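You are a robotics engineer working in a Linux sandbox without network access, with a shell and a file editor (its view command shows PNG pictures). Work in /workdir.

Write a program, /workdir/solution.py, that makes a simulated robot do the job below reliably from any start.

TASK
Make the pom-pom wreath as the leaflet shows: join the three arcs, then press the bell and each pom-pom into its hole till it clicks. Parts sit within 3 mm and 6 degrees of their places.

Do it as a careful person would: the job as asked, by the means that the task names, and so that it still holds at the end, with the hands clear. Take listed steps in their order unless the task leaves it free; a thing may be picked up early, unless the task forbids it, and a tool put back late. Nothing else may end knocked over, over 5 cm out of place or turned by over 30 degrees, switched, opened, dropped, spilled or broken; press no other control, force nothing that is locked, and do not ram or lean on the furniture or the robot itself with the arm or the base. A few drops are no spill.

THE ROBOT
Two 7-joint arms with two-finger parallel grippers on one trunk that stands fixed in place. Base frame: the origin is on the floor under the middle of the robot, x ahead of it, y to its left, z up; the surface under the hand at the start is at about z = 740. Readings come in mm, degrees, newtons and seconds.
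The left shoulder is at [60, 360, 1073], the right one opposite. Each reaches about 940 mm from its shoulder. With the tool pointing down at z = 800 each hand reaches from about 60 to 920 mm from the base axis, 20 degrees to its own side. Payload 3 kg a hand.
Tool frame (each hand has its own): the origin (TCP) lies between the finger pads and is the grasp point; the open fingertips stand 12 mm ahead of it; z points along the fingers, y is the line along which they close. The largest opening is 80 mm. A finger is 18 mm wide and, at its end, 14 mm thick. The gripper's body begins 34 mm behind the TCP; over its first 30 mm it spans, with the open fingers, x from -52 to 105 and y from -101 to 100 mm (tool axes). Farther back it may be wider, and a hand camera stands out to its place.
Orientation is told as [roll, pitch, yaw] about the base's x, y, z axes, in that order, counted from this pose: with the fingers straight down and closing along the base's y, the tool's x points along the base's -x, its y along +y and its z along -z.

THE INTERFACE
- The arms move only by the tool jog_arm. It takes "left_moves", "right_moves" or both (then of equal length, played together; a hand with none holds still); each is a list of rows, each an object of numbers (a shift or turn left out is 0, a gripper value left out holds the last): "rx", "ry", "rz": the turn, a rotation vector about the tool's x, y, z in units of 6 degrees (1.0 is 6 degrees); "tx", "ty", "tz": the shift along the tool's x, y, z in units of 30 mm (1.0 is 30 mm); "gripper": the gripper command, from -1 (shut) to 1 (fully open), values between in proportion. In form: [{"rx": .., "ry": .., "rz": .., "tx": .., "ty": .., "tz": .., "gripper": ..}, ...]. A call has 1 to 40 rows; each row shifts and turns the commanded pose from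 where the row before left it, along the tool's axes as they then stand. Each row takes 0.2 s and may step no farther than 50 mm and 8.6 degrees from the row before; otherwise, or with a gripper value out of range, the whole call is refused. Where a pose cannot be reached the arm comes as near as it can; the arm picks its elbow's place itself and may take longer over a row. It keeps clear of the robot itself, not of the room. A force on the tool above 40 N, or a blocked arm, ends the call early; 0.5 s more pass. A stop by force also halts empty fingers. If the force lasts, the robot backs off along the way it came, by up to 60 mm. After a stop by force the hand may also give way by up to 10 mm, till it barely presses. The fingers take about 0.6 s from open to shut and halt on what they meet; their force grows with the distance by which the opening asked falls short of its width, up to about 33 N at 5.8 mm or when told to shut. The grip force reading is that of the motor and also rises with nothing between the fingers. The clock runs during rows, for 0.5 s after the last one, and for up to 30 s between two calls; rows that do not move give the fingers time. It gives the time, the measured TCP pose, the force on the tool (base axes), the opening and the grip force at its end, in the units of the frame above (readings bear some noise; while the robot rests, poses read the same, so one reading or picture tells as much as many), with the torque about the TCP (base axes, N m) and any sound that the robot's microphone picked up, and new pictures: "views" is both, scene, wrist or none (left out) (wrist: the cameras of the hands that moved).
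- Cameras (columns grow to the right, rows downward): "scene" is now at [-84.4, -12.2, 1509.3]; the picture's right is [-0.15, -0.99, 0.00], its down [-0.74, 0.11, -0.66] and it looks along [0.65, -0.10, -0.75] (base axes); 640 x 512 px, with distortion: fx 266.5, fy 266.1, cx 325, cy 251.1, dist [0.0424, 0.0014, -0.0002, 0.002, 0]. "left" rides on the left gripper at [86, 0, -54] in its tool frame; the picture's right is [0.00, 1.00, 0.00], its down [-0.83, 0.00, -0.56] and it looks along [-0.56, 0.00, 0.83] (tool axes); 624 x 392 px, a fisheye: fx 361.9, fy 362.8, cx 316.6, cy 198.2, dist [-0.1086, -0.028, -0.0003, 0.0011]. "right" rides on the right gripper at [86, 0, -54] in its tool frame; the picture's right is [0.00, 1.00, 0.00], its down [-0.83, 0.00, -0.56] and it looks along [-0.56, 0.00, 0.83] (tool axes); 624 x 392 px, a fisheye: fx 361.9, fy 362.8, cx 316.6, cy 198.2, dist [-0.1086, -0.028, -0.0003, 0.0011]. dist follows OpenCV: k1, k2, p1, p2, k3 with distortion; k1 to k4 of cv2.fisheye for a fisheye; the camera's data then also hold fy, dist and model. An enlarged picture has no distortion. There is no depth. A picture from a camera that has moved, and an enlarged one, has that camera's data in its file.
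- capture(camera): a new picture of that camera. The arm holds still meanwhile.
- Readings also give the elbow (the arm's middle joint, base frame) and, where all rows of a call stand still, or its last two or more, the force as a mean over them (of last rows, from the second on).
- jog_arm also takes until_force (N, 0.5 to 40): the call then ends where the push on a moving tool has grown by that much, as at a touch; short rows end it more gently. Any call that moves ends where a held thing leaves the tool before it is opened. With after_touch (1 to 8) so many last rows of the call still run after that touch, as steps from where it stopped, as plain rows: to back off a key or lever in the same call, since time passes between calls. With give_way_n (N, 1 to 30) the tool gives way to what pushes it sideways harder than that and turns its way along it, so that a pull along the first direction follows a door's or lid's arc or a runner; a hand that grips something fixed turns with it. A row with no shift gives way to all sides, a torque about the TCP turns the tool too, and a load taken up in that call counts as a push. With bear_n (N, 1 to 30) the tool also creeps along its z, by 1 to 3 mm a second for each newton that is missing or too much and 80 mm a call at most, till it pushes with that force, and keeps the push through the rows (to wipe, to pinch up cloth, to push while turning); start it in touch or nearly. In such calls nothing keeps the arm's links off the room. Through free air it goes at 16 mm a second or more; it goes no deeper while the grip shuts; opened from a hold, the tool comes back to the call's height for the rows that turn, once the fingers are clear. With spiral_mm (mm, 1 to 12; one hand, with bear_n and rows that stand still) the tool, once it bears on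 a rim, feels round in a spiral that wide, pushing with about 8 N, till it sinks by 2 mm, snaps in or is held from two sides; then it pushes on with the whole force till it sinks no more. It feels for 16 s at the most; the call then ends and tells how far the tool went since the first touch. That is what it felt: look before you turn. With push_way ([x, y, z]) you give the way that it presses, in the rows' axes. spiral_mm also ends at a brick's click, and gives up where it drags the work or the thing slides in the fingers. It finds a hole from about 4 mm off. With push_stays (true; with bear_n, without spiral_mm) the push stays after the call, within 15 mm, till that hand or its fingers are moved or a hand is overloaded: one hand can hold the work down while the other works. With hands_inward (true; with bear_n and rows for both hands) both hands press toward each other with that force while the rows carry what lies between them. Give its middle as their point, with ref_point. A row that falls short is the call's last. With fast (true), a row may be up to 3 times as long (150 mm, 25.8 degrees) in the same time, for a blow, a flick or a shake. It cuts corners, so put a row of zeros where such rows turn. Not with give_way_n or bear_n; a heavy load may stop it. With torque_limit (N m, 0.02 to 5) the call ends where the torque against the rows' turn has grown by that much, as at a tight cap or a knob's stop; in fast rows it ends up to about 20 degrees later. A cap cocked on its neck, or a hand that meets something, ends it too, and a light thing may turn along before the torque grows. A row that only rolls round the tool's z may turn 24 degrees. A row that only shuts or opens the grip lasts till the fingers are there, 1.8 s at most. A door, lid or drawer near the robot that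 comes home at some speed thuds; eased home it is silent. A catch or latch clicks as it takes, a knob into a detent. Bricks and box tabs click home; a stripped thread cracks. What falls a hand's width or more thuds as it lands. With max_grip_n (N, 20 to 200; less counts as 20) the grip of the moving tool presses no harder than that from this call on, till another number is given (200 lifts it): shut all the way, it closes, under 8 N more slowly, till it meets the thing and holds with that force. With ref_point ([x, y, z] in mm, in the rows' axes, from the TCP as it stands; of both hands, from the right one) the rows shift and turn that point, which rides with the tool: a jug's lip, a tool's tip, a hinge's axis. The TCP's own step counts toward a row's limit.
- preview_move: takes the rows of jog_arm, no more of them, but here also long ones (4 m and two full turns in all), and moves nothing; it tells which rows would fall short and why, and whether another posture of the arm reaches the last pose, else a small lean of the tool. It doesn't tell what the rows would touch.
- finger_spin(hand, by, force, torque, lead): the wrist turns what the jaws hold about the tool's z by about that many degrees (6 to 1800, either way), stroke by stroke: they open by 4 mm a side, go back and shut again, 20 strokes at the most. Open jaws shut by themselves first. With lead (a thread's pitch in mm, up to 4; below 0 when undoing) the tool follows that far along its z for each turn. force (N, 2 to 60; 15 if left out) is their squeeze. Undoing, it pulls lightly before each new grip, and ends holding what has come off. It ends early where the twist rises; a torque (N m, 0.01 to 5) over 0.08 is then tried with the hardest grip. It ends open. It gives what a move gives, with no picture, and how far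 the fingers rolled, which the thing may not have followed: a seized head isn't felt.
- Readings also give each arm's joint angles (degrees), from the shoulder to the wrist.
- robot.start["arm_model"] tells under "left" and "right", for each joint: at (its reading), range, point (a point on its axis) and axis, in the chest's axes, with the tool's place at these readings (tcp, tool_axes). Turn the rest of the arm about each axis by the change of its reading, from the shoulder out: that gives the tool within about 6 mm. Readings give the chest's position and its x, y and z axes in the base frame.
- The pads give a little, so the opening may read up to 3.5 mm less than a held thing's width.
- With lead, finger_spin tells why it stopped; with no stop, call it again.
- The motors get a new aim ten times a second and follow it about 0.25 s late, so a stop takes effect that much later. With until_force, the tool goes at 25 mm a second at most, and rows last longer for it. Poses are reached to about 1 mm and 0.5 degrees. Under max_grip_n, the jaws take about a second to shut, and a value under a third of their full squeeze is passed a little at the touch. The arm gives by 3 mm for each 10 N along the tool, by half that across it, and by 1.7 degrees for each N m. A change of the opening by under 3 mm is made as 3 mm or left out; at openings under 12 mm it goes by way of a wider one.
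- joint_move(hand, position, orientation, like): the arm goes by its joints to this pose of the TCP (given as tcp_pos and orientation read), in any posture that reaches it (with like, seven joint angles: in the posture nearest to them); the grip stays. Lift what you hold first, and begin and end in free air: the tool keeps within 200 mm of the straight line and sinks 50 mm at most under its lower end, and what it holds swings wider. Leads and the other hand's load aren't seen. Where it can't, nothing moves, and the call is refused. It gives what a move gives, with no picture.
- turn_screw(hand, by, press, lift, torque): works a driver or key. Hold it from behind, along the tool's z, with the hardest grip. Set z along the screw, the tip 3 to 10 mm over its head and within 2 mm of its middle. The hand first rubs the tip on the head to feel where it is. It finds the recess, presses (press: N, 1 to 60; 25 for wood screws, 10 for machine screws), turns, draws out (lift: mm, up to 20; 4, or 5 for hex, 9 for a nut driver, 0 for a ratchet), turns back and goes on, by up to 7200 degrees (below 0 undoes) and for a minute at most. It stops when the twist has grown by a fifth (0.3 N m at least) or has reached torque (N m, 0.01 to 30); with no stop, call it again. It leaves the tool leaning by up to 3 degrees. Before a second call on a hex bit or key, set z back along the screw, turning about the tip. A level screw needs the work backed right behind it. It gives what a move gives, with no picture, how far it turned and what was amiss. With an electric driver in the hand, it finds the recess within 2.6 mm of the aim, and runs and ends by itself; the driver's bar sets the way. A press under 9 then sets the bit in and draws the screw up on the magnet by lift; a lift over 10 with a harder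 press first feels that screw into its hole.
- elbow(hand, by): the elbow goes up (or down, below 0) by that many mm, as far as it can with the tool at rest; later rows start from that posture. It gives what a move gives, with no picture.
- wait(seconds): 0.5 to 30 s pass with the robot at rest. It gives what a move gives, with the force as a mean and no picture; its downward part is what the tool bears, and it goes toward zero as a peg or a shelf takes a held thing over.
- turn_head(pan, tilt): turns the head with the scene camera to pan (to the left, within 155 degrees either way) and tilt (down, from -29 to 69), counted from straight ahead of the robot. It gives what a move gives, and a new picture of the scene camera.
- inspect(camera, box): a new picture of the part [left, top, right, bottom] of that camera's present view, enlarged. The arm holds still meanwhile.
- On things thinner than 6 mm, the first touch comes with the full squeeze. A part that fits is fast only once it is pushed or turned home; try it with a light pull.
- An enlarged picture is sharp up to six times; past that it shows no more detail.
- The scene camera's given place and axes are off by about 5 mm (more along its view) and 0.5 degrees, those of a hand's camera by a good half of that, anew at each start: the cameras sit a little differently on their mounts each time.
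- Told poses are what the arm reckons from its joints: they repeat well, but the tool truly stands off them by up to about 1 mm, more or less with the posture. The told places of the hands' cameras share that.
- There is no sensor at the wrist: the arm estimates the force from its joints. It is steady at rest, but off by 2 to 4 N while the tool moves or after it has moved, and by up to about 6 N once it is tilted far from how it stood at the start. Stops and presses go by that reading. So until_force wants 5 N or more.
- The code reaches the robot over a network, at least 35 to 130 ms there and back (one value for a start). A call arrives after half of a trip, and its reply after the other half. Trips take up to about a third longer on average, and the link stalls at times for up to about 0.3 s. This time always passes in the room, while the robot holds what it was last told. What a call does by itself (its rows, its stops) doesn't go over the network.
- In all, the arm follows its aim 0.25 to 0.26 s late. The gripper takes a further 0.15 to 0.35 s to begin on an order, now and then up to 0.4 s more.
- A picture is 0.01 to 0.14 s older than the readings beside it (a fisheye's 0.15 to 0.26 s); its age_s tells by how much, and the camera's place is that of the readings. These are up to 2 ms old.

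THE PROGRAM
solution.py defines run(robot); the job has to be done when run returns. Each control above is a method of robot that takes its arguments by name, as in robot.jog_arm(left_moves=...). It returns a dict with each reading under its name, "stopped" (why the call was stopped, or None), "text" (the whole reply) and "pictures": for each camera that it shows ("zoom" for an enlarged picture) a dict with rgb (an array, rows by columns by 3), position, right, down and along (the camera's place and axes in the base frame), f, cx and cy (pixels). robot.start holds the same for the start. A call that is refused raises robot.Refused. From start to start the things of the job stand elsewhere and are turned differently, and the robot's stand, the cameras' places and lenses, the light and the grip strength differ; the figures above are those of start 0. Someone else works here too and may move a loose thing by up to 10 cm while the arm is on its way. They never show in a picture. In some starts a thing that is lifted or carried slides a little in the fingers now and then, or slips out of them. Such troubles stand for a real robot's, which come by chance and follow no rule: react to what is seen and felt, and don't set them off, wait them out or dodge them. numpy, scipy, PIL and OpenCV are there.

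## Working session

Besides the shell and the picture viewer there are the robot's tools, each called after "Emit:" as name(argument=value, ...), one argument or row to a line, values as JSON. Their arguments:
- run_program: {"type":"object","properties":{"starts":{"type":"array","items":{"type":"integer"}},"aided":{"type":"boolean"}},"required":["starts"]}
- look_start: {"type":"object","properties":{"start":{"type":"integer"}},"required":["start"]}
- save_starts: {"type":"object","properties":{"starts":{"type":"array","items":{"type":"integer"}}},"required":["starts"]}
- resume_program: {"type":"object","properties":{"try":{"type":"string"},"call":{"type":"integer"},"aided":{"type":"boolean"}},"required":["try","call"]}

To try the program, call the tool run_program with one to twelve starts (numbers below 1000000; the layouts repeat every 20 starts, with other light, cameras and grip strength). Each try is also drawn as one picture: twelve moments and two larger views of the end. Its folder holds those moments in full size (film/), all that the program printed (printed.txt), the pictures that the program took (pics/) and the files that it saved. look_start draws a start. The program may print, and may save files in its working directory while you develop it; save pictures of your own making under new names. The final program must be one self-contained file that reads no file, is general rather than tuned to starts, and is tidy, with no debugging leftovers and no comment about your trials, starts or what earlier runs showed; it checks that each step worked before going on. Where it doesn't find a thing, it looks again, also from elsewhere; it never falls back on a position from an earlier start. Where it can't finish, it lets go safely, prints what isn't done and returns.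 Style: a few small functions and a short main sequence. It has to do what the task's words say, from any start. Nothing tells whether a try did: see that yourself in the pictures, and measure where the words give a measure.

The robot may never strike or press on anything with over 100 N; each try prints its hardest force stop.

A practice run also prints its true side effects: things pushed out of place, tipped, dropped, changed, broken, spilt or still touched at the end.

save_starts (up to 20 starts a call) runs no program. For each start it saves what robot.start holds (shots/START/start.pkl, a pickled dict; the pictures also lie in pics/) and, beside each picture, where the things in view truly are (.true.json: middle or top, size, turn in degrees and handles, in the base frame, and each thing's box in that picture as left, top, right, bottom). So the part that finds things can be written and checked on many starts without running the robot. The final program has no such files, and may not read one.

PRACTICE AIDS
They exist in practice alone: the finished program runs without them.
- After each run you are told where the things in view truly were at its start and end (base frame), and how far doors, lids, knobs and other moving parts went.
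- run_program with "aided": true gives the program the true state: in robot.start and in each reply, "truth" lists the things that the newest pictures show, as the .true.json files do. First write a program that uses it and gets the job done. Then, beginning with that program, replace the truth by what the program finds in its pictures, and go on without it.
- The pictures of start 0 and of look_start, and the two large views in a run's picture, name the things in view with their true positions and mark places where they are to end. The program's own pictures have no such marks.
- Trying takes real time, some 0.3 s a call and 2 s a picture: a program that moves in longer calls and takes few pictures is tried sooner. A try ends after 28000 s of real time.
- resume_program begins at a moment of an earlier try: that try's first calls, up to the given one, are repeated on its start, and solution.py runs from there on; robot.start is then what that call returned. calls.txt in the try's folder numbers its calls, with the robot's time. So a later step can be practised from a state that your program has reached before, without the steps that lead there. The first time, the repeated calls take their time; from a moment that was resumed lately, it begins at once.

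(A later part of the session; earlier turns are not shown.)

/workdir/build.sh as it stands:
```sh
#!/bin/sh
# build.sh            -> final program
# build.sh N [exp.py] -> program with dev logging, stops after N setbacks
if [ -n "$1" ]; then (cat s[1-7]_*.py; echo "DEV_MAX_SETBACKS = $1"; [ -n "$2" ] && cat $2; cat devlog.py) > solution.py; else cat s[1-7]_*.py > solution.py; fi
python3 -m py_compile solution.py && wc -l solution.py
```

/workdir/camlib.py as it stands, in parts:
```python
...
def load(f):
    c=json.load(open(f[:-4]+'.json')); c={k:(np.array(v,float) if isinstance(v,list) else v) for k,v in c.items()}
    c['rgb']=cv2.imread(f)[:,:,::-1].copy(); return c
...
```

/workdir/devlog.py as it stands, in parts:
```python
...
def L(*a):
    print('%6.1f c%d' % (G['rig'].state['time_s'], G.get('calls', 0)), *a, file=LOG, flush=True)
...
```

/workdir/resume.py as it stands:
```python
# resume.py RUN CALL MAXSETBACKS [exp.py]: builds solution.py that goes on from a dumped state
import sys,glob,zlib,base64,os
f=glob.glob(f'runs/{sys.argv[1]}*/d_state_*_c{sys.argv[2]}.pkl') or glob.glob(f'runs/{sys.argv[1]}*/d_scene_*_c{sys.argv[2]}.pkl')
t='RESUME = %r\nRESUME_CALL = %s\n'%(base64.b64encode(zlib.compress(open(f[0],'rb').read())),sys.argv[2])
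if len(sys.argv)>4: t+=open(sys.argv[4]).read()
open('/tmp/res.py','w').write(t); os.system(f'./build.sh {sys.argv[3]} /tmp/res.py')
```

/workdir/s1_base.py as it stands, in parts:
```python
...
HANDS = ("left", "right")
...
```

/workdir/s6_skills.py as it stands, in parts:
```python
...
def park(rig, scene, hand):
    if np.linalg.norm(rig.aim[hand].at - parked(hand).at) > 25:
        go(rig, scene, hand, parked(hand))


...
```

```bash
cd /workdir; cut -c1-170 runs/025_start27/log.txt | grep -v "taker sees" | head -150
```

```text
 191.3 c89 stand_clear
 191.3 c89 fit_ball bell 0
 202.0 c92   observe bell True [ 746.6 -242.4  756.8] moved [ 0.4  0.3 -0.2] peg 141 el 0 turned 1 True 731
 207.9 c96   grasped right [ 723.5 -222.9  758.8] [  0.2   0.1 -39.5] err [ 0.9 -0.2  0. ] w 4.4 cost -9
 227.8 c106   tip left [ 4.1  1.5 29.7] off [-0.5  1.5 -0.4]
 230.3 c108   fit find_hole 3 [0 1 2 4 5 6 7] moved [-0.1 -0.7 -0.4] [ 0.1 -0.1  0.1]
 234.5 c110    jog press left [ 0.3 -0.1  5.2] [ 0.1 -0.4 -0.2] F [-0.7, 0.0, 9.2] w 33.6 
 235.8 c111    jog press left [0.4 0.1 0.7] [-0.  -0.3 -0.2] F [-2.2, 1.3, 13.9] w 33.6 ['heard: snap']
 235.8 c111   press True yaw -136
 238.9 c114 fit_ball red 4
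 246.9 c117   observe red True [ 492.3 -285.1  760.1] moved [0.3 0.  0.6] peg 159 el 2 turned 5 True 890
 252.9 c121   grasped right [ 461.  -273.3  762.7] [  0.2   0.  -20.7] err [-0.  -0.   0.6] w 4.4 cost -10
 274.4 c131   tip left [ 5.3 -0.8 32.8] off [ 0.3 -0.8  0.2]
 276.8 c133   fit find_hole 3 [ 4  5  6  8  9 10 11] moved [ 0.5  0.9 -0.7] [0.  0.1 0.2]
 280.8 c135    jog press left [ 0.4 -0.6  5.5] [ 0.2  0.  -0.1] F [-0.9, 1.1, 8.8] w 38.6 
 282.2 c136    jog press left [ 0.4 -1.   0.3] [ 0.2  0.  -0.1] F [-1.2, -0.1, 10.6] w 38.6 ['heard: snap']
 282.2 c136   press True yaw -16
 285.2 c139 fit_ball red 8
 285.2 c139  aside red [584.6 508.6 759.7] el 5 True
 289.8 c141   observe red True [585.7 509.2 759.6] moved [ 1.   0.6 -0.1] peg -28 el -3 turned 9 True 94
 296.0 c145   grasped left [585.9 509.  760.4] [  0.1  -0.1 -60.2] err [ 0.2 -0.2 -0.2] w 38.6 cost -8
 308.1 c151   observe red True [516.  521.1 760. ] moved [ 0.   1.1 -0.5] peg -3 el -1 turned 5 True 758
 314.1 c155   grasped left [549.5 519.6 761.8] [  0.2   0.  177.5] err [ 0.   0.1 -0.2] w 4.4 cost -9
 332.0 c165   tip right [ 4.  -0.8 31.7] off [-1.  -0.8 -0.9]
 334.3 c167   fit find_hole 3 [ 0  1  3  8  9 10] moved [-0.7  1.3 -0.5] [-0.3  0.1  0.3]
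 338.4 c169    jog press right [0.6 0.1 5. ] [ 0.4 -0.1 -0.3] F [-0.7, -2.4, 7.5] w 38.2 
 339.7 c170    jog press right [ 0.7  0.6 -0. ] [ 0.5 -0.1 -0.2] F [-1.3, 0.1, 11.2] w 38.2 ['heard: snap']
 339.7 c170   press True yaw 104
 342.9 c173 fit_ball green 2
 350.6 c176   observe green True [450.4 466.5 759.5] moved [-0.1 -0.5  0.4] peg -7 el 1 turned 4 True 779
 356.6 c180   grasped left [484.2 463.4 761.7] [ -0.2  -0.1 173.3] err [0.6 0.9 0.2] w 4.4 cost -9
 375.2 c190   tip right [ 4.7 -0.4 32.3] off [-0.3 -0.4 -0.3]
 378.3 c192   fit find_hole 3 [0 1 3 8 9] moved [ 0.5  0.5 -0.7] [-0.2 -0.   0.2]
 383.3 c194    jog press right [-0.2  0.1  4.3] [ 0.  -0.1 -0. ] F [-2.6, -1.8, 9.9] w 38.6 
 384.6 c195    jog press right [-0.1  0.4  0.1] [ 0.  -0.2 -0.1] F [-3.3, -0.6, 11.4] w 38.6 ['heard: snap']
 384.6 c195   press True yaw 105
 387.5 c198 fit_ball green 6
 389.8 c199    jog fit_ball right [529.3  95.9 860.1]  F [-0.7, 0.9, 0.8] w 23.5 ['right hand out of reach, approached as far as the arm can: row 7 (row 7: joint 1 at its
 389.8 c199 SETBACK the right hand fell short ['fit_ball']
 389.8 c199 stand_clear
 423.6 c214 survey [([412.0, 20.0], 150, 3, True)] g562,-284 g594,127 w495,273 w437,-194 w424,-336 w638,332 w744,-87 w701,253 w778,-666?
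 423.6 c214 fit_ball green 6
 442.1 c216   observe green True [594.  127.6 760.2] moved [-0.2  0.4  0.8] peg -108 el 0 turned 0 True 998
 448.1 c220   grasped right [584.   95.4 762.7] [-0.1  0.  71.8] err [ 0.4 -0.3  0.5] w 4.2 cost -10
 465.8 c230   tip left [ 3.8  1.7 31.6] off [-1.2  1.7 -1. ]
 468.2 c232   fit find_hole 3 [1 4 5 7] moved [-1.8 -0.7  0.2] [ 0.3 -0.  -0.6]
 472.2 c234    jog press left [0.3 0.  5. ] [0.1 0.1 0.1] F [0.0, 0.8, 7.8] w 38.0 
 473.6 c235    jog press left [0.5 0.1 0. ] [0.1 0.1 0.1] F [-0.9, 0.5, 10.7] w 38.0 ['heard: snap']
 473.6 c235   press True yaw -136
 476.7 c238 fit_ball green 10
 476.7 c238  aside green [ 562.7 -284.1  759.7] el -1 True
 485.2 c241   observe green True [ 563.2 -283.7  759.9] moved [0.5 0.3 0.2] peg 62 el 0 turned 1 True 459
 491.6 c245   grasped right [ 563.8 -283.1  760.5] [-0.1 25.1 59.7] err [ 0.4  0.3 -0.3] w 38.6 cost -8
 497.4 c249  aside green [ 562.  -288.   760.5] el 0 True
 499.8 c251   observe green True [ 559. -286.  760.] moved [-3.   2.  -0.5] peg 62 el 2 turned 2 True 265
 506.1 c255   grasped right [ 559.2 -286.   760.8] [-0.1 25.  60.2] err [-0.  -0.4 -0.1] w 37.8 cost -8
 511.7 c259  aside green [ 558.  -288.   760.5] el 2 True
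 514.1 c261   observe green True [ 558.5 -288.   760. ] moved [ 0.5  0.  -0.5] peg 61 el 3 turned 1 True 298
 520.6 c265   grasped right [ 559.2 -287.5  761.4] [-0.1 25.1 59.6] err [0.5 0.1 0.5] w 37.8 cost -8
 526.4 c269  aside green [ 558.  -288.   760.5] el -2 True
 528.8 c271   observe green True [ 557.4 -289.6  760. ] moved [-0.6 -1.6 -0.5] peg 61 el 4 turned 6 True 311
 534.8 c275   grasped right [ 557.9 -289.8  761. ] [ 0.2 24.7 60. ] err [ 0.3 -0.6  0.1] w 37.8 cost -8
 540.6 c279  aside green [ 558.  -288.   760.5] el -1 True
 543.0 c281   observe green True [ 557.9 -289.4  760. ] moved [-0.1 -1.4 -0.5] peg 61 el 7 turned 8 True 276
 549.5 c285   grasped right [ 558.4 -288.9  760.8] [-0.2 24.8 60.2] err [ 0.3  0.1 -0.1] w 37.8 cost -8
 553.3 c287    jog lay_ball_aside right [ 559.  -287.6  760.7]  F [-1.6, 2.1, 0.8] w 37.8 ['touch']
 555.4 c289  aside green [ 558.  -288.   760.5] el 2 True
 557.8 c291   observe green True [ 558.  -290.2  760. ] moved [ 0.  -2.2 -0.5] peg 61 el 1 turned 1 True 297
 563.7 c295   grasped right [ 558.6 -289.5  760.7] [ 0.  25.  59.9] err [ 0.4  0.3 -0.2] w 37.8 cost -8
 569.3 c299  aside green [ 558.  -288.   760.5] el 1 True
 571.8 c301   observe green True [ 557.6 -288.2  760. ] moved [-0.4 -0.2 -0.5] peg 60 el 2 turned 2 True 295
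 578.4 c305   grasped right [ 557.6 -287.4  760.1] [ 0.  25.1 59.9] err [-0.2  0.4 -0.8] w 37.8 cost -8
 584.2 c309  aside green [ 558.  -288.   760.5] el 2 True
 586.7 c311   observe green True [ 558.5 -288.6  760. ] moved [ 0.5 -0.6 -0.5] peg 62 el -1 turned 3 True 293
 592.7 c315   grasped right [ 558.4 -288.3  760.4] [ 0.  25.1 59.9] err [-0.3 -0.1 -0.5] w 37.8 cost -8
 598.5 c319  aside green [ 558.  -288.   760.5] el -1 True
 601.1 c321   observe green True [ 558.3 -287.7  760. ] moved [ 0.3  0.3 -0.5] peg 61 el 3 turned 4 True 293
 607.4 c325   grasped right [ 558.3 -287.3  761.1] [ 0. 25. 60.] err [-0.2  0.   0.2] w 37.8 cost -8
 613.2 c329  aside green [ 558.  -288.   760.5] el -2 True
 615.7 c331   observe green True [ 557.4 -290.   760. ] moved [-0.6 -2.  -0.5] peg 62 el 1 turned 2 True 317
 622.0 c335   grasped right [ 557.6 -289.7  760.8] [ 0.1 25.  59.7] err [-0.  -0.1 -0.1] w 37.8 cost -8
 627.8 c339 SETBACK the peg of a green pom-pom cannot be reached ['fit_ball']
 627.8 c339 stand_clear
 657.5 c354 survey [([410.0, 22.0], 150, 3, True)] g558,-288 w638,332 w494,273 w438,-194 w425,-336 w700,253 w743,-88
 657.5 c354 fit_ball green 10
 657.5 c354  aside green [ 558.1 -288.1  759.2] el -4 True
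 674.6 c356   observe green True [ 558.4 -287.8  759.6] moved [0.3 0.3 0.3] peg 62 el 0 turned 5 True 484
 681.0 c360   grasped right [ 559.4 -287.5  760.8] [-0.3 25.1 60.2] err [ 0.8 -0.1  0.3] w 37.8 cost -8
 686.8 c364  aside green [ 568.  -288.   760.5] el 0 True
 689.2 c366   observe green True [ 569.4 -289.   760. ] moved [ 1.4 -1.  -0.5] peg 60 el 5 turned 5 True 304
 695.7 c370   grasped right [ 569.7 -288.7  761.2] [ 0.2 25.  59.9] err [ 0.1 -0.1  0.3] w 37.8 cost -8
 709.2 c376   observe green True [ 570.3 -289.2  760. ] moved [ 0.3 -1.2 -0.5] peg 90 el -3 turned 2 True 638
 715.2 c380   grasped right [ 570.8 -255.3  761.7] [ -0.1  -0.1 -90.7] err [ 0.3  0.4 -0.3] w 4.6 cost -9
 736.5 c390   tip left [ 3.1 -0.7 30.9] off [-1.9 -0.7 -1.7]
 738.8 c392   fit find_hole 3 [ 5  8  9 11] moved [ 1.7 -1.8 -0.3] [-0.1  0.2 -0.4]
 742.8 c394    jog press left [0.4 0.1 5.6] [-0.1 -0.2  0.2] F [1.8, -0.8, 8.9] w 37.6 
 744.1 c395    jog press left [0.4 0.1 1.1] [-0.  -0.1  0.2] F [-0.5, -0.4, 13.9] w 37.6 ['heard: snap']
 744.1 c395   press True yaw -15
 747.2 c398 fit_ball white 1
 755.6 c401   observe white True [ 437.9 -195.2  760. ] moved [-0.4 -0.5  1.3] peg -6 el 5 turned 0 True 1064
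 761.1 c405 SETBACK the fingers shut to 0 mm, not to 6 ['fit_ball', 'grasp']
 761.1 c405 stand_clear
 793.1 c420 survey [([412.0, 22.0], 149, 3, True)] w638,332 w494,273 w744,-88 w424,-336 w366,-183 w701,253
 793.1 c420 fit_ball white 1
 811.4 c422   observe white True [ 424.5 -335.   757.3] moved [-0.2  1.5 -1.8] peg 131 el 5 turned 7 True 800
 817.6 c426   grasped right [ 401.7 -309.6  759. ] [  0.   -0.1 -48.6] err [-0.6  0.3 -0.3] w 4.4 cost -9
 837.6 c436   tip left [ 6.   0.5 33.5] off [1.  0.5 0.9]
 839.9 c438   fit find_hole 3 [ 1  5 11] moved [-0.6 -1.7 -0. ] [-0.   0.1  0.3]
 844.1 c440    jog press left [ 0.4 -0.3  5.1] [0.1 0.1 0.2] F [-1.2, 0.0, 8.5] w 37.8 
 845.5 c441    jog press left [ 0.6 -0.1  3. ] [ 0.1 -0.   0.2] F [-2.8, 2.6, 17.6] w 37.8 
 846.8 c442    jog press left [ 0.4  0.2 -0. ] [-0.1 -0.2  0.3] F [-2.7, 3.5, 22.1] w 37.8 ['heard: snap']
 846.8 c442   press True yaw -106
 849.8 c445 fit_ball white 3
 853.4 c447   observe white True [ 367.6 -183.5  760.2] moved [1.4 0.1 0.7] peg 47 el 31 turned 7 True 952
 859.4 c451   grasped left [ 386.8 -162.8  778. ] [   0.2   30.5 -132.4] err [ 0.3  0.3 -0.9] w 4.2 cost -10
 877.8 c461   tip right [ 5.4 -0.3 33. ] off [ 0.4 -0.3  0.4]
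 880.3 c463   fit find_hole 3 [3 7 9] moved [-0.3  2.2 -0.8] [ 0.  -0.1 -0.1]
 884.5 c465    jog press right [0.4 1.2 7.7] [-0.1 -0.1 -0.3] F [-3.9, -1.5, 14.5] w 37.8 
 885.8 c466    jog press right [0.7 1.4 7.6] [-0.1 -0.2 -0.2] F [-7.6, -1.8, 29.3] w 37.8 
 885.8 c466   press False yaw 134
 890.4 c470   tip right [ 6.7 -0.4 31. ] off [-0.3 -0.1 -0.3]
 892.7 c472   fit find_hole 3 [3 7 9] moved [ 0.2  0.1 -1.3] [-0.  -0.1 -0.1]
 896.7 c474    jog press right [0.4 0.4 4.6] [-0.1  0.1  0.1] F [-3.3, 0.1, 9.5] w 37.8 
 898.0 c475    jog press right [ 0.5  0.1 -0.1] [-0.   0.   0.1] F [-2.5, -0.6, 13.2] w 37.8 ['heard: snap']
 898.0 c475   press True yaw 134
 901.1 c478 fit_ball white 5
 908.8 c481   observe white True [703.1 254.6 763.5] moved [1.7 0.8 2.5] peg 156 el -13 turned 11 False 692
 915.7 c483   observe white True [702.3 253.7 763.9] moved [-0.8 -0.9  0.4] peg 156 el -13 turned 0 False 692
 920.3 c485   observe white True [702.3 254.1 763.2] moved [ 0.   0.3 -0.7] peg 157 el -7 turned 6 True 880
 925.0 c487   observe white True [701.5 254.4 762.1] moved [-0.9  0.3 -1.1] peg 155 el -2 turned 6 True 1394
 931.1 c491   grasped left [671.5 268.8 764.1] [ -0.2   0.1 -25.4] err [ 0.3  0.  -0. ] w 4.4 cost -11
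 950.5 c501   tip right [ 6.2 -0.1 33.7] off [ 1.2 -0.1  1.1]
 954.3 c503   fit find_hole 3 [3 5 9] moved [ 1.1  0.3 -0.6] [-0.   0.2  0.3]
 958.3 c505    jog press right [0.7 0.3 4.5] [-0.1  0.4  0.2] F [-3.0, 0.3, 8.0] w 38.6 
 959.7 c506    jog press right [ 1.3  0.1 -0.5] [-0.1  0.4  0.2] F [-0.4, 1.6, 9.7] w 38.6 ['heard: snap']
 959.7 c506   press True yaw 14
 962.7 c509 fit_ball white 7
 962.7 c509  aside white [638.8 332.9 762.4] el -8 True
 969.6 c512   observe white True [639.4 332.5 763.4] moved [ 0.6 -0.4  1. ] peg 42 el -4 turned 4 True 618
 976.5 c516   grasped left [639.2 332.5 764.5] [ 15.   -0.1 -90. ] err [ 0.1 -0.   0.1] w 39.1 cost -1
 981.4 c518    jog lay_ball_aside left [580.5 280.7 764.3]  F [3.3, -2.7, 3.4] w 39.1 ['touch']
 987.2 c522   observe white True [569.5 281.4 760. ] moved [-10.5  -0.6  -0.5] peg 72 el -31 turned 30 False 562
 993.6 c524   observe white True [570.1 283.2 762.8] moved [0.6 1.8 2.8] peg 72 el -31 turned 0 False 562
 998.1 c526   observe white True [570.3 284.  762.5] moved [ 0.2  0.8 -0.4] peg 70 el -9 turned 22 True 772
1002.5 c528   observe white True [570.8 284.4 761.6] moved [ 0.6  0.4 -0.9] peg 74 el 2 turned 12 True 1392
1008.7 c532   grasped left [580.  316.6 764.2] [   0.2    0.1 -105.8] err [ 0.  -0.   0.6] w 4.4 cost -11
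1025.5 c542   tip right [ 6.1 -0.8 33.7] off [ 1.1 -0.8  1.1]
1028.0 c544   fit find_hole 3 [ 3 11] moved [ 0.6  0.3 -0.3] [-0.  -0.   0.5]
1032.3 c546    jog press right [0.4 0.7 4.6] [-0.1 -0.4 -0.2] F [0.0, 0.1, 6.8] w 38.6 
1033.7 c547    jog press right [ 0.6  0.4 -0.9] [-0.1 -0.4 -0.2] F [0.2, 0.6, 7.9] w 38.6 ['heard: snap']
```

View /workdir/runs/025_start27/film.png

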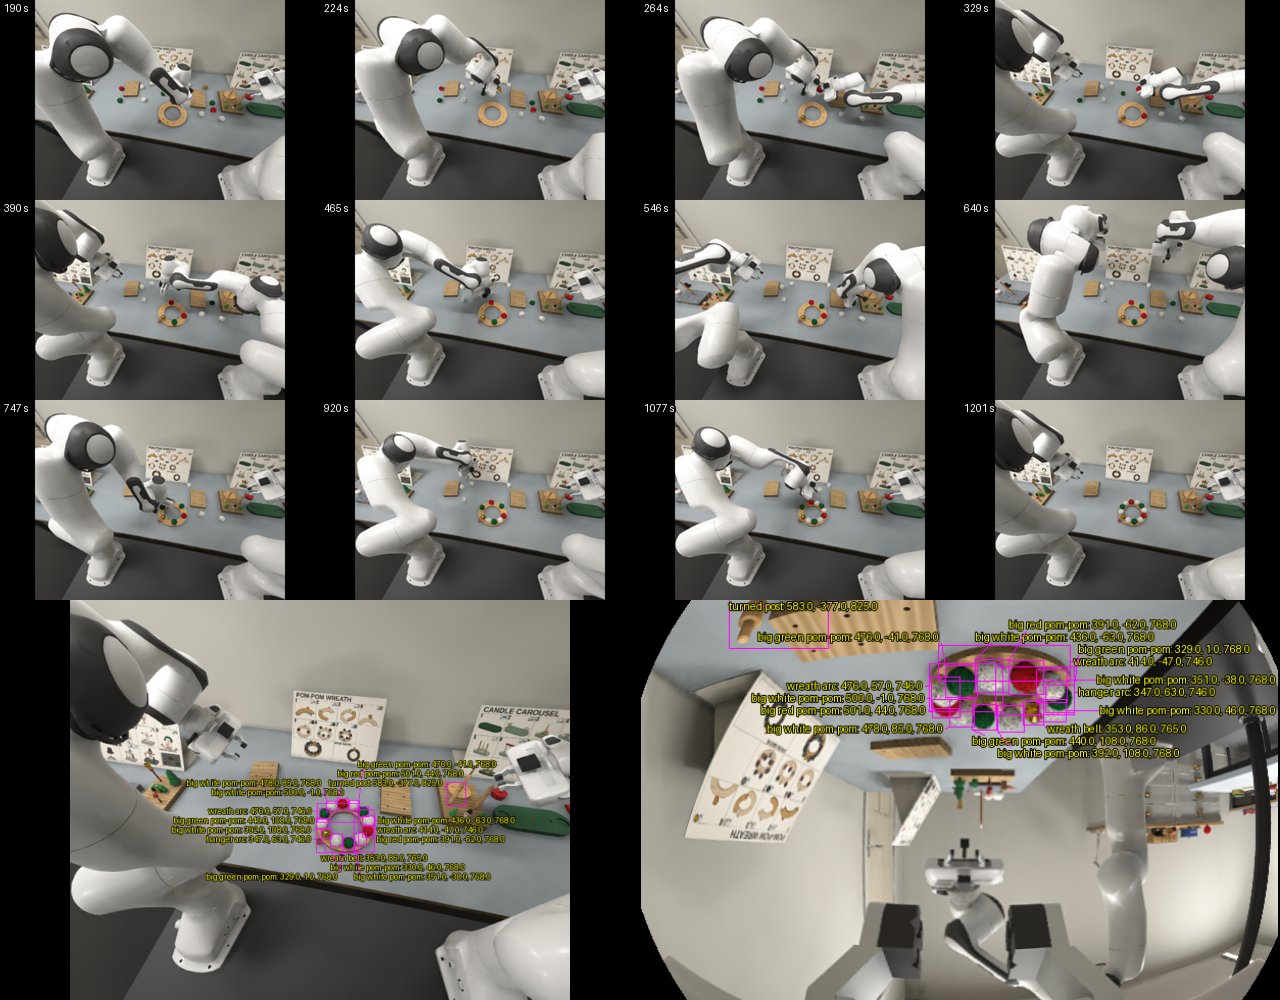

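```bash
cd /workdir && cut -c1-170 runs/025_start27/log.txt | grep -v "taker sees" | tail -n +151; grep "joint 1" runs/025_start27/log.txt; python3 - <<'EOF'
import numpy as np, cv2
J=np.load('runs/025_start27/joints.npy')
im=np.full((8*90,1200,3),255,np.uint8)
import pickle
s=pickle.load(open('shots/0/start.pkl','rb'))
for h in ('left','right'): print(h,[j['range'] for j in s['arm_model'][h]['joints']] if 'joints' in s['arm_model'][h] else s['arm_model'][h])
t=(J[:,0]-J[0,0])/(J[-1,0]-J[0,0])*1190
for k in range(8):
    for h,c in((0,(255,0,0)),(1,(0,0,255))):
        v=J[:,1+7*h+k] if k<7 else (J[:,17+3*h]-1073)*0.5
        cv2.polylines(im,[np.stack([t,k*90+45-v/4],1).astype(np.int32)],False,c)
    cv2.line(im,(0,k*90),(1200,k*90),(0,0,0)); cv2.line(im,(0,k*90+45),(1200,k*90+45),(200,200,200))
cv2.imwrite('v/a.png',im)
EOF
```

```text
1033.7 c547   press True yaw 75
1036.7 c550 fit_ball white 9
1036.7 c550  aside white [494.9 273.6 760.3] el -28 True
1043.5 c553   observe white True [495.7 273.9 761. ] moved [0.9 0.3 0.8] peg -48 el -28 turned 0 True 125
1050.1 c557   grasped left [496.7 273.6 762.4] [ -0.   11.9 -44.9] err [ 0.8 -0.1  0.4] w 38.2 cost -9
1055.4 c559    jog lay_ball_aside left [524.8 267.8 762.1]  F [-0.2, -0.7, 1.4] w 38.2 ['touch']
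1064.4 c563   observe white True [521.3 266.1 760. ] moved [-2.7 -1.9 -0.5] peg -91 el 5 turned 7 True 736
1070.4 c567   grasped left [521.2 232.8 762.1] [-0.2 -0.2 89. ] err [0.5 0.2 0.1] w 4.6 cost -9
1092.2 c577   tip right [ 4.5  0.4 32.2] off [-0.5  0.4 -0.4]
1094.6 c579   fit find_hole 3 [9] moved [-0.1 -0.4 -0. ] [ 0.  0. -0.]
1098.8 c581    jog press right [0.7 0.6 7.4] [0.3 0.1 0.2] F [-0.6, 2.3, 10.9] w 37.8 
1100.1 c582    jog press right [1.2 1.1 7.3] [0.3 0.1 0.2] F [-3.6, 0.1, 23.1] w 37.8 
1101.3 c583    jog press right [1.5 1.4 7.2] [0.4 0.1 0.2] F [-5.5, -2.0, 30.8] w 37.8 
1101.3 c583   press False yaw 135
1105.7 c587   tip right [ 6.6  0.5 30.1] off [0.1 0.2 0.1]
1108.0 c589   fit find_hole 3 [9] moved [ 0.4  0.1 -0. ] [ 0.  0. -0.]
1112.0 c591    jog press right [1.  0.6 8.9] [0.1 0.  0.1] F [-2.2, 0.7, 15.4] w 37.8 
1113.4 c592    jog press right [1.  0.6 3.5] [0.1 0.  0.1] F [-3.9, 1.3, 13.0] w 37.8 
1114.7 c593    jog press right [ 1.3  0.5 -0.4] [ 0.2  0.1 -0. ] F [-4.8, -3.2, 17.0] w 37.8 ['heard: snap']
1114.7 c593   press True yaw 135
1117.8 c596 fit_ball white 11
1117.8 c596  aside white [744.3 -88.1 759.8] el 1 True
1121.8 c598   observe white True [744.4 -87.9 760.4] moved [0.1 0.3 0.5] peg 94 el 0 turned 0 True 241
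1128.5 c602   grasped right [744.6 -88.1 761.1] [  0.  -11.9  59.7] err [ 0.3 -0.1 -0.2] w 39.1 cost -6
1141.6 c608   observe white True [ 467.4 -287.6  760. ] moved [-2.6  0.4 -0.5] peg 124 el 7 turned 9 True 677
1147.6 c612   grasped right [ 448.8 -258.9  761.8] [  0.2  -0.2 -56.4] err [ 0.   0.9 -0.2] w 4.6 cost -9
1170.7 c622   tip left [ 6.7  2.  34.3] off [1.7 2.  1.7]
1173.1 c624   fit find_hole 3 [3] moved [ 1.3 -1.3 -0. ] [0. 0. 0.]
1177.3 c626    jog press left [ 0.5 -0.9  8. ] [ 0.2 -0.  -0.1] F [-3.8, 1.2, 18.1] w 38.2 
1178.5 c627    jog press left [ 0.7 -1.   7.9] [ 0.1 -0.2 -0.1] F [-5.6, 0.8, 27.4] w 38.2 
1179.4 c628    jog press left [ 0.9 -1.1  7.9] [ 0.1 -0.2 -0.1] F [-6.4, 1.2, 30.9] w 38.2 
1179.4 c628   press False yaw -165
1183.8 c632   tip left [ 7.5  2.5 32.6] off [-0.4  0.5 -0.3]
1186.3 c634   fit find_hole 3 [3] moved [-0.  -0.4  0. ] [0. 0. 0.]
1190.5 c636    jog press left [ 0.7 -0.2  5.5] [-0.1  0.1  0.1] F [1.7, -1.6, 9.8] w 38.2 
1191.9 c637    jog press left [ 0.9 -0.4  3.4] [-0.   0.1  0.1] F [-1.2, 0.7, 22.0] w 38.2 
1193.0 c638    jog press left [ 1.5 -0.2  0.4] [-0.1  0.3  0.1] F [0.9, 1.6, 20.6] w 38.2 ['heard: snap']
1193.0 c638   press True yaw -165
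1196.0 c641 stand_clear
 389.8 c199    jog fit_ball right [529.3  95.9 860.1]  F [-0.7, 0.9, 0.8] w 23.5 ['right hand out of reach, approached as far as the arm can: row 7 (row 7: joint 1 at its end (1 is at the shoulder); short by 31.0 mm and 3.0 degrees)']
left {'at': [11.74, -17.86, 7.79, 135.91, 2.75, 61.88, 17.87], 'range': [[-164.0, 164.0], [-99.0, 99.0], [-164.0, 164.0], [6.0, 174.0], [-164.0, 164.0], [-33.0, 179.0], [-209.0, 119.0]], 'point': [[60.0, 360.0, 0.0], [60.0, 360.0, 0.0], [-34.9, 379.7, 300.8], [39.0, 352.9, 325.8], [397.0, 233.3, 217.2], [397.0, 233.3, 217.2], [480.6, 206.3, 110.1]], 'axis': [[0.0, 0.0, -1.0], [0.2034, 0.9791, 0.0], [0.3004, -0.0624, -0.9518], [0.3279, 0.9438, 0.0416], [-0.839, 0.2707, 0.4721], [0.3067, 0.9518, -0.0006], [0.001, 0.0004, 1.0]], 'slides': [False, False, False, False, False, False, False], 'tcp': [480.5, 206.3, 10.1], 'tool_axes': [[-1.0, -0.0002, 0.001], [-0.0002, 1.0, -0.0004], [-0.001, -0.0004, -1.0]]}
right {'at': [2.6, -7.4, 3.2, 129.12, 0.58, 58.09, 5.01], 'range': [[-164.0, 164.0], [-99.0, 99.0], [-164.0, 164.0], [6.0, 174.0], [-164.0, 164.0], [-33.0, 179.0], [-209.0, 119.0]], 'point': [[60.0, -360.0, 0.0], [60.0, -360.0, 0.0], [19.3, -361.8, 313.4], [100.7, -353.5, 324.0], [468.9, -317.2, 192.2], [468.9, -317.2, 192.2], [556.8, -308.7, 85.4]], 'axis': [[0.0, 0.0, 1.0], [-0.0454, 0.999, 0.0], [-0.1286, -0.0058, 0.9917], [-0.1006, 0.9949, -0.0072], [0.8465, 0.0818, -0.526], [-0.0953, 0.9954, 0.0014], [0.0028, 0.0017, -1.0]], 'slides': [False, False, False, False, False, False, False], 'tcp': [557.1, -308.5, -14.6], 'tool_axes': [[-1.0, -0.008, -0.0029], [-0.0081, 1.0, 0.0017], [0.0028, 0.0017, -1.0]]}
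```

View /workdir/v/a.png

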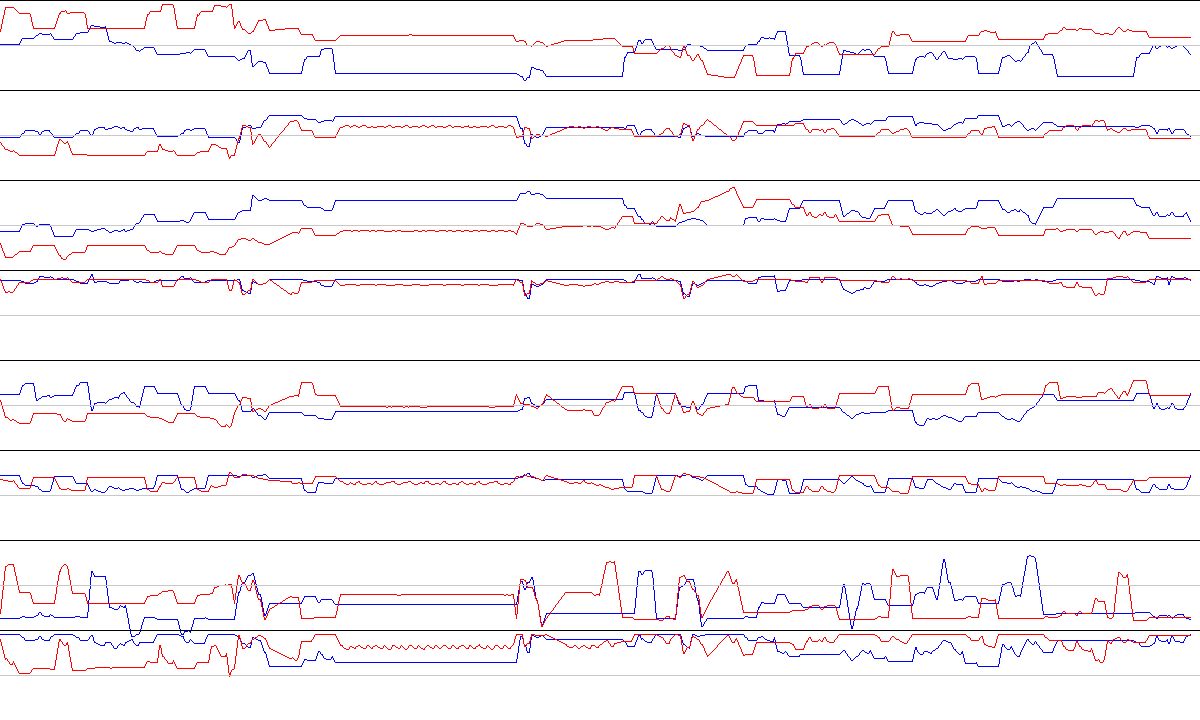

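View /workdir/runs/025_start27/tiles.png

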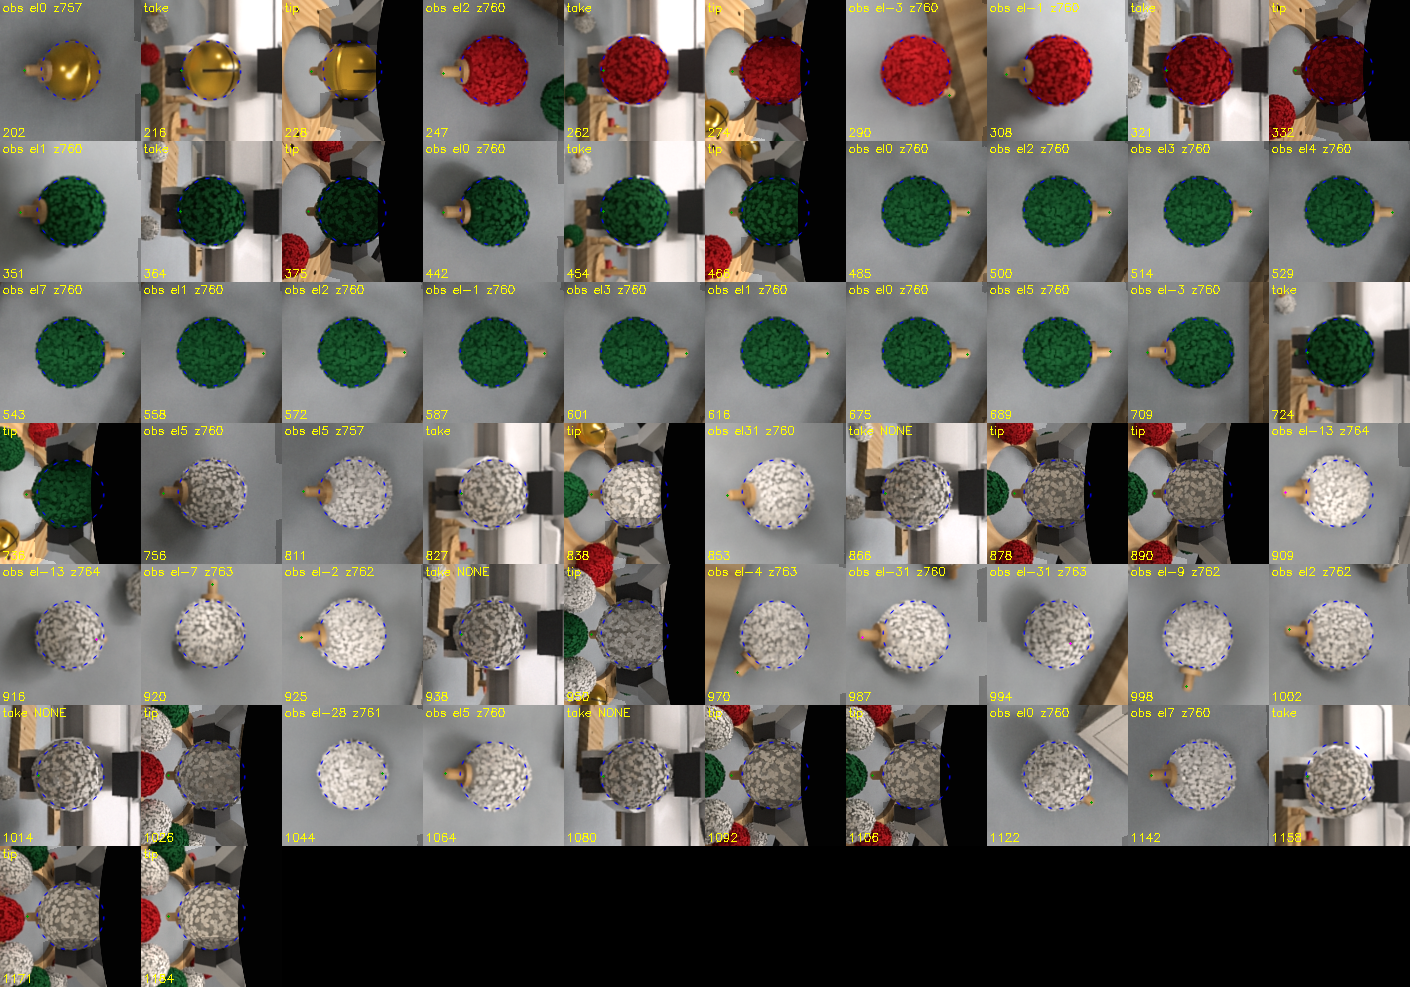

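```bash
cd /workdir && df -h . | tail -1; du -sh runs; cat > e3.py <<'EOF'
def EXPERIMENT(rig, scene):
    for h in HANDS:
        park(rig, scene, h)
        for like in ([0, 0, 0, 130, 0, 60, -45], [0, 0, 0, 130, 0, 60, -45], [20, 0, 0, 130, 50, 90, -100]):
            s = rig.state
            L(h, s[h + '_joint angles'], s[h + '_elbow'])
            try:
                rig.state = rig.robot.joint_move(hand=h, position=s[h + '_tcp_pos'], orientation=s[h + '_orientation'], like=like)
            except rig.robot.Refused as e: L('refused', e)
            s = rig.state
            L('  ->', s[h + '_joint angles'], s[h + '_elbow'], s[h + '_tcp_pos'], s['stopped'], [l for l in s['text'].split('\n') if not l.startswith(('left_', 'right_', 'chest', 'head', 'time_s'))])
EOF
python3 resume.py 025_start27 198 3 e3.py; grep -c . runs/025_start27/calls.txt; sed -n '108,112p' runs/025_start27/calls.txt | cut -c1-150
```

```text
/dev/vda        252G  2.2G   79G   3% /
544M	runs
1613 solution.py
643
108 230.3 s jog_arm
109 232.4 s jog_arm
110 234.5 s jog_arm
111 235.8 s jog_arm
112 236.6 s jog_arm
```

Emit:
resume_program(
  try="025_start27",
  call=198,
)

```text
start 27: the program ran to its end; ended at 402 s after 7 calls; force stops 0; side effects: none; picture: runs/026_start27/film.png
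truly, at the start (base frame, mm): hanger arc middle [692.0, 148.0, 746.0], turned -74.0 degrees; wreath arc middle [511.0, 142.0, 746.0], turned 74.0 degrees; wreath arc middle [583.0, -27.0, 746.0], turned -179.0 degrees; big white pom-pom middle [645.0, 337.0, 760.0], turned 44.0 degrees; wreath bell middle [741.0, -239.0, 758.0], turned 141.0 degrees; big white pom-pom middle [739.0, 173.0, 757.0], turned 29.0 degrees; big green pom-pom middle [566.0, -278.0, 760.0], turned 61.0 degrees; big white pom-pom middle [605.0, -78.0, 764.0], turned -88.0 degrees; big red pom-pom middle [590.0, 507.0, 760.0], turned -30.0 degrees; big white pom-pom middle [694.0, 258.0, 760.0], turned 154.0 degrees; big green pom-pom middle [619.0, 193.0, 763.0], turned -23.0 degrees; big white pom-pom middle [444.0, -196.0, 760.0], turned -4.0 degrees; big red pom-pom middle [485.0, -283.0, 760.0], turned 161.0 degrees; big white pom-pom middle [744.0, -81.0, 760.0], turned 94.0 degrees; big green pom-pom middle [457.0, 467.0, 760.0], turned -6.0 degrees; turned post middle [583.0, -377.0, 825.0], turned -90.0 degrees
truly, at the end (base frame, mm): hanger arc middle [342.0, 61.0, 746.0], turned 60.0 degrees; wreath arc middle [471.0, 56.0, 746.0], turned -60.0 degrees; wreath arc middle [410.0, -48.0, 746.0], turned 179.0 degrees; big white pom-pom middle [645.0, 337.0, 760.0], turned 44.0 degrees; wreath bell middle [348.0, 84.0, 765.0], turned -137.0 degrees; big white pom-pom middle [499.0, 270.0, 757.0], turned -51.0 degrees; big green pom-pom middle [566.0, -278.0, 760.0], turned 61.0 degrees; big white pom-pom middle [420.0, -331.0, 760.0], turned -140.0 degrees; big red pom-pom middle [496.0, 43.0, 768.0], turned 111.0 degrees; big white pom-pom middle [694.0, 258.0, 760.0],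 turned 154.0 degrees; big green pom-pom middle [592.0, 121.0, 760.0], turned 162.0 degrees; big white pom-pom middle [444.0, -196.0, 760.0], turned -4.0 degrees; big red pom-pom middle [387.0, -64.0, 768.0], turned -16.0 degrees; big white pom-pom middle [744.0, -81.0, 760.0], turned 94.0 degrees; big green pom-pom middle [325.0, 0.0, 768.0], turned 105.0 degrees; turned post middle [583.0, -377.0, 825.0], turned -90.0 degrees
SystemError: too many setbacks: experiment over
time 402.1 misses 0
```

```bash
cd /workdir && cut -c1-330 runs/026_start27/log.txt
```

```text
 387.5 c198 stand_clear
 387.5 c198 left [-47.1, -8.4, 22.6, 139.3, 47.3, 79.9, -137.6] [103.1, 359.9, 1396.9]
 391.2 c198   -> [50.8, -28.3, -71.3, 142.2, 22.7, 63.7, -117.4] [41.0, 508.1, 1364.1] [469.2, 399.8, 1019.9] None []
 391.2 c198 left [50.8, -28.3, -71.3, 142.2, 22.7, 63.7, -117.4] [41.0, 508.1, 1364.1]
 392.0 c198   -> [50.8, -28.3, -71.3, 142.2, 22.7, 63.7, -117.4] [41.0, 506.9, 1363.9] [469.1, 399.8, 1019.9] None []
 392.0 c198 left [50.8, -28.3, -71.3, 142.2, 22.7, 63.7, -117.4] [41.0, 506.9, 1363.9]
 394.1 c198   -> [2.5, -9.0, -25.8, 140.2, 42.3, 75.1, -133.4] [84.9, 395.0, 1396.9] [469.2, 399.7, 1019.9] None []
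 396.9 c199 right [66.0, -82.2, -82.5, 140.6, -32.5, 68.9, -72.8] [7.9, -678.0, 1127.1]
 399.2 c199   -> [51.8, -27.5, -72.5, 141.5, 23.7, 64.6, -118.7] [45.1, -505.9, 1365.1] [471.0, -400.6, 1019.7] None []
 399.2 c199 right [51.8, -27.5, -72.5, 141.5, 23.7, 64.6, -118.7] [45.1, -505.9, 1365.1]
 399.9 c199   -> [51.9, -27.5, -72.6, 141.5, 23.6, 64.7, -118.6] [45.1, -505.9, 1365.1] [470.9, -400.7, 1019.8] None []
 399.9 c199 right [51.9, -27.5, -72.6, 141.5, 23.6, 64.7, -118.6] [45.1, -505.9, 1365.1]
 402.1 c199   -> [1.8, -8.1, -25.3, 139.3, 42.8, 76.2, -134.1] [91.0, -394.0, 1396.0] [471.6, -400.3, 1020.3] None []
 402.1 c199 SystemError: too many setbacks: experiment over
```

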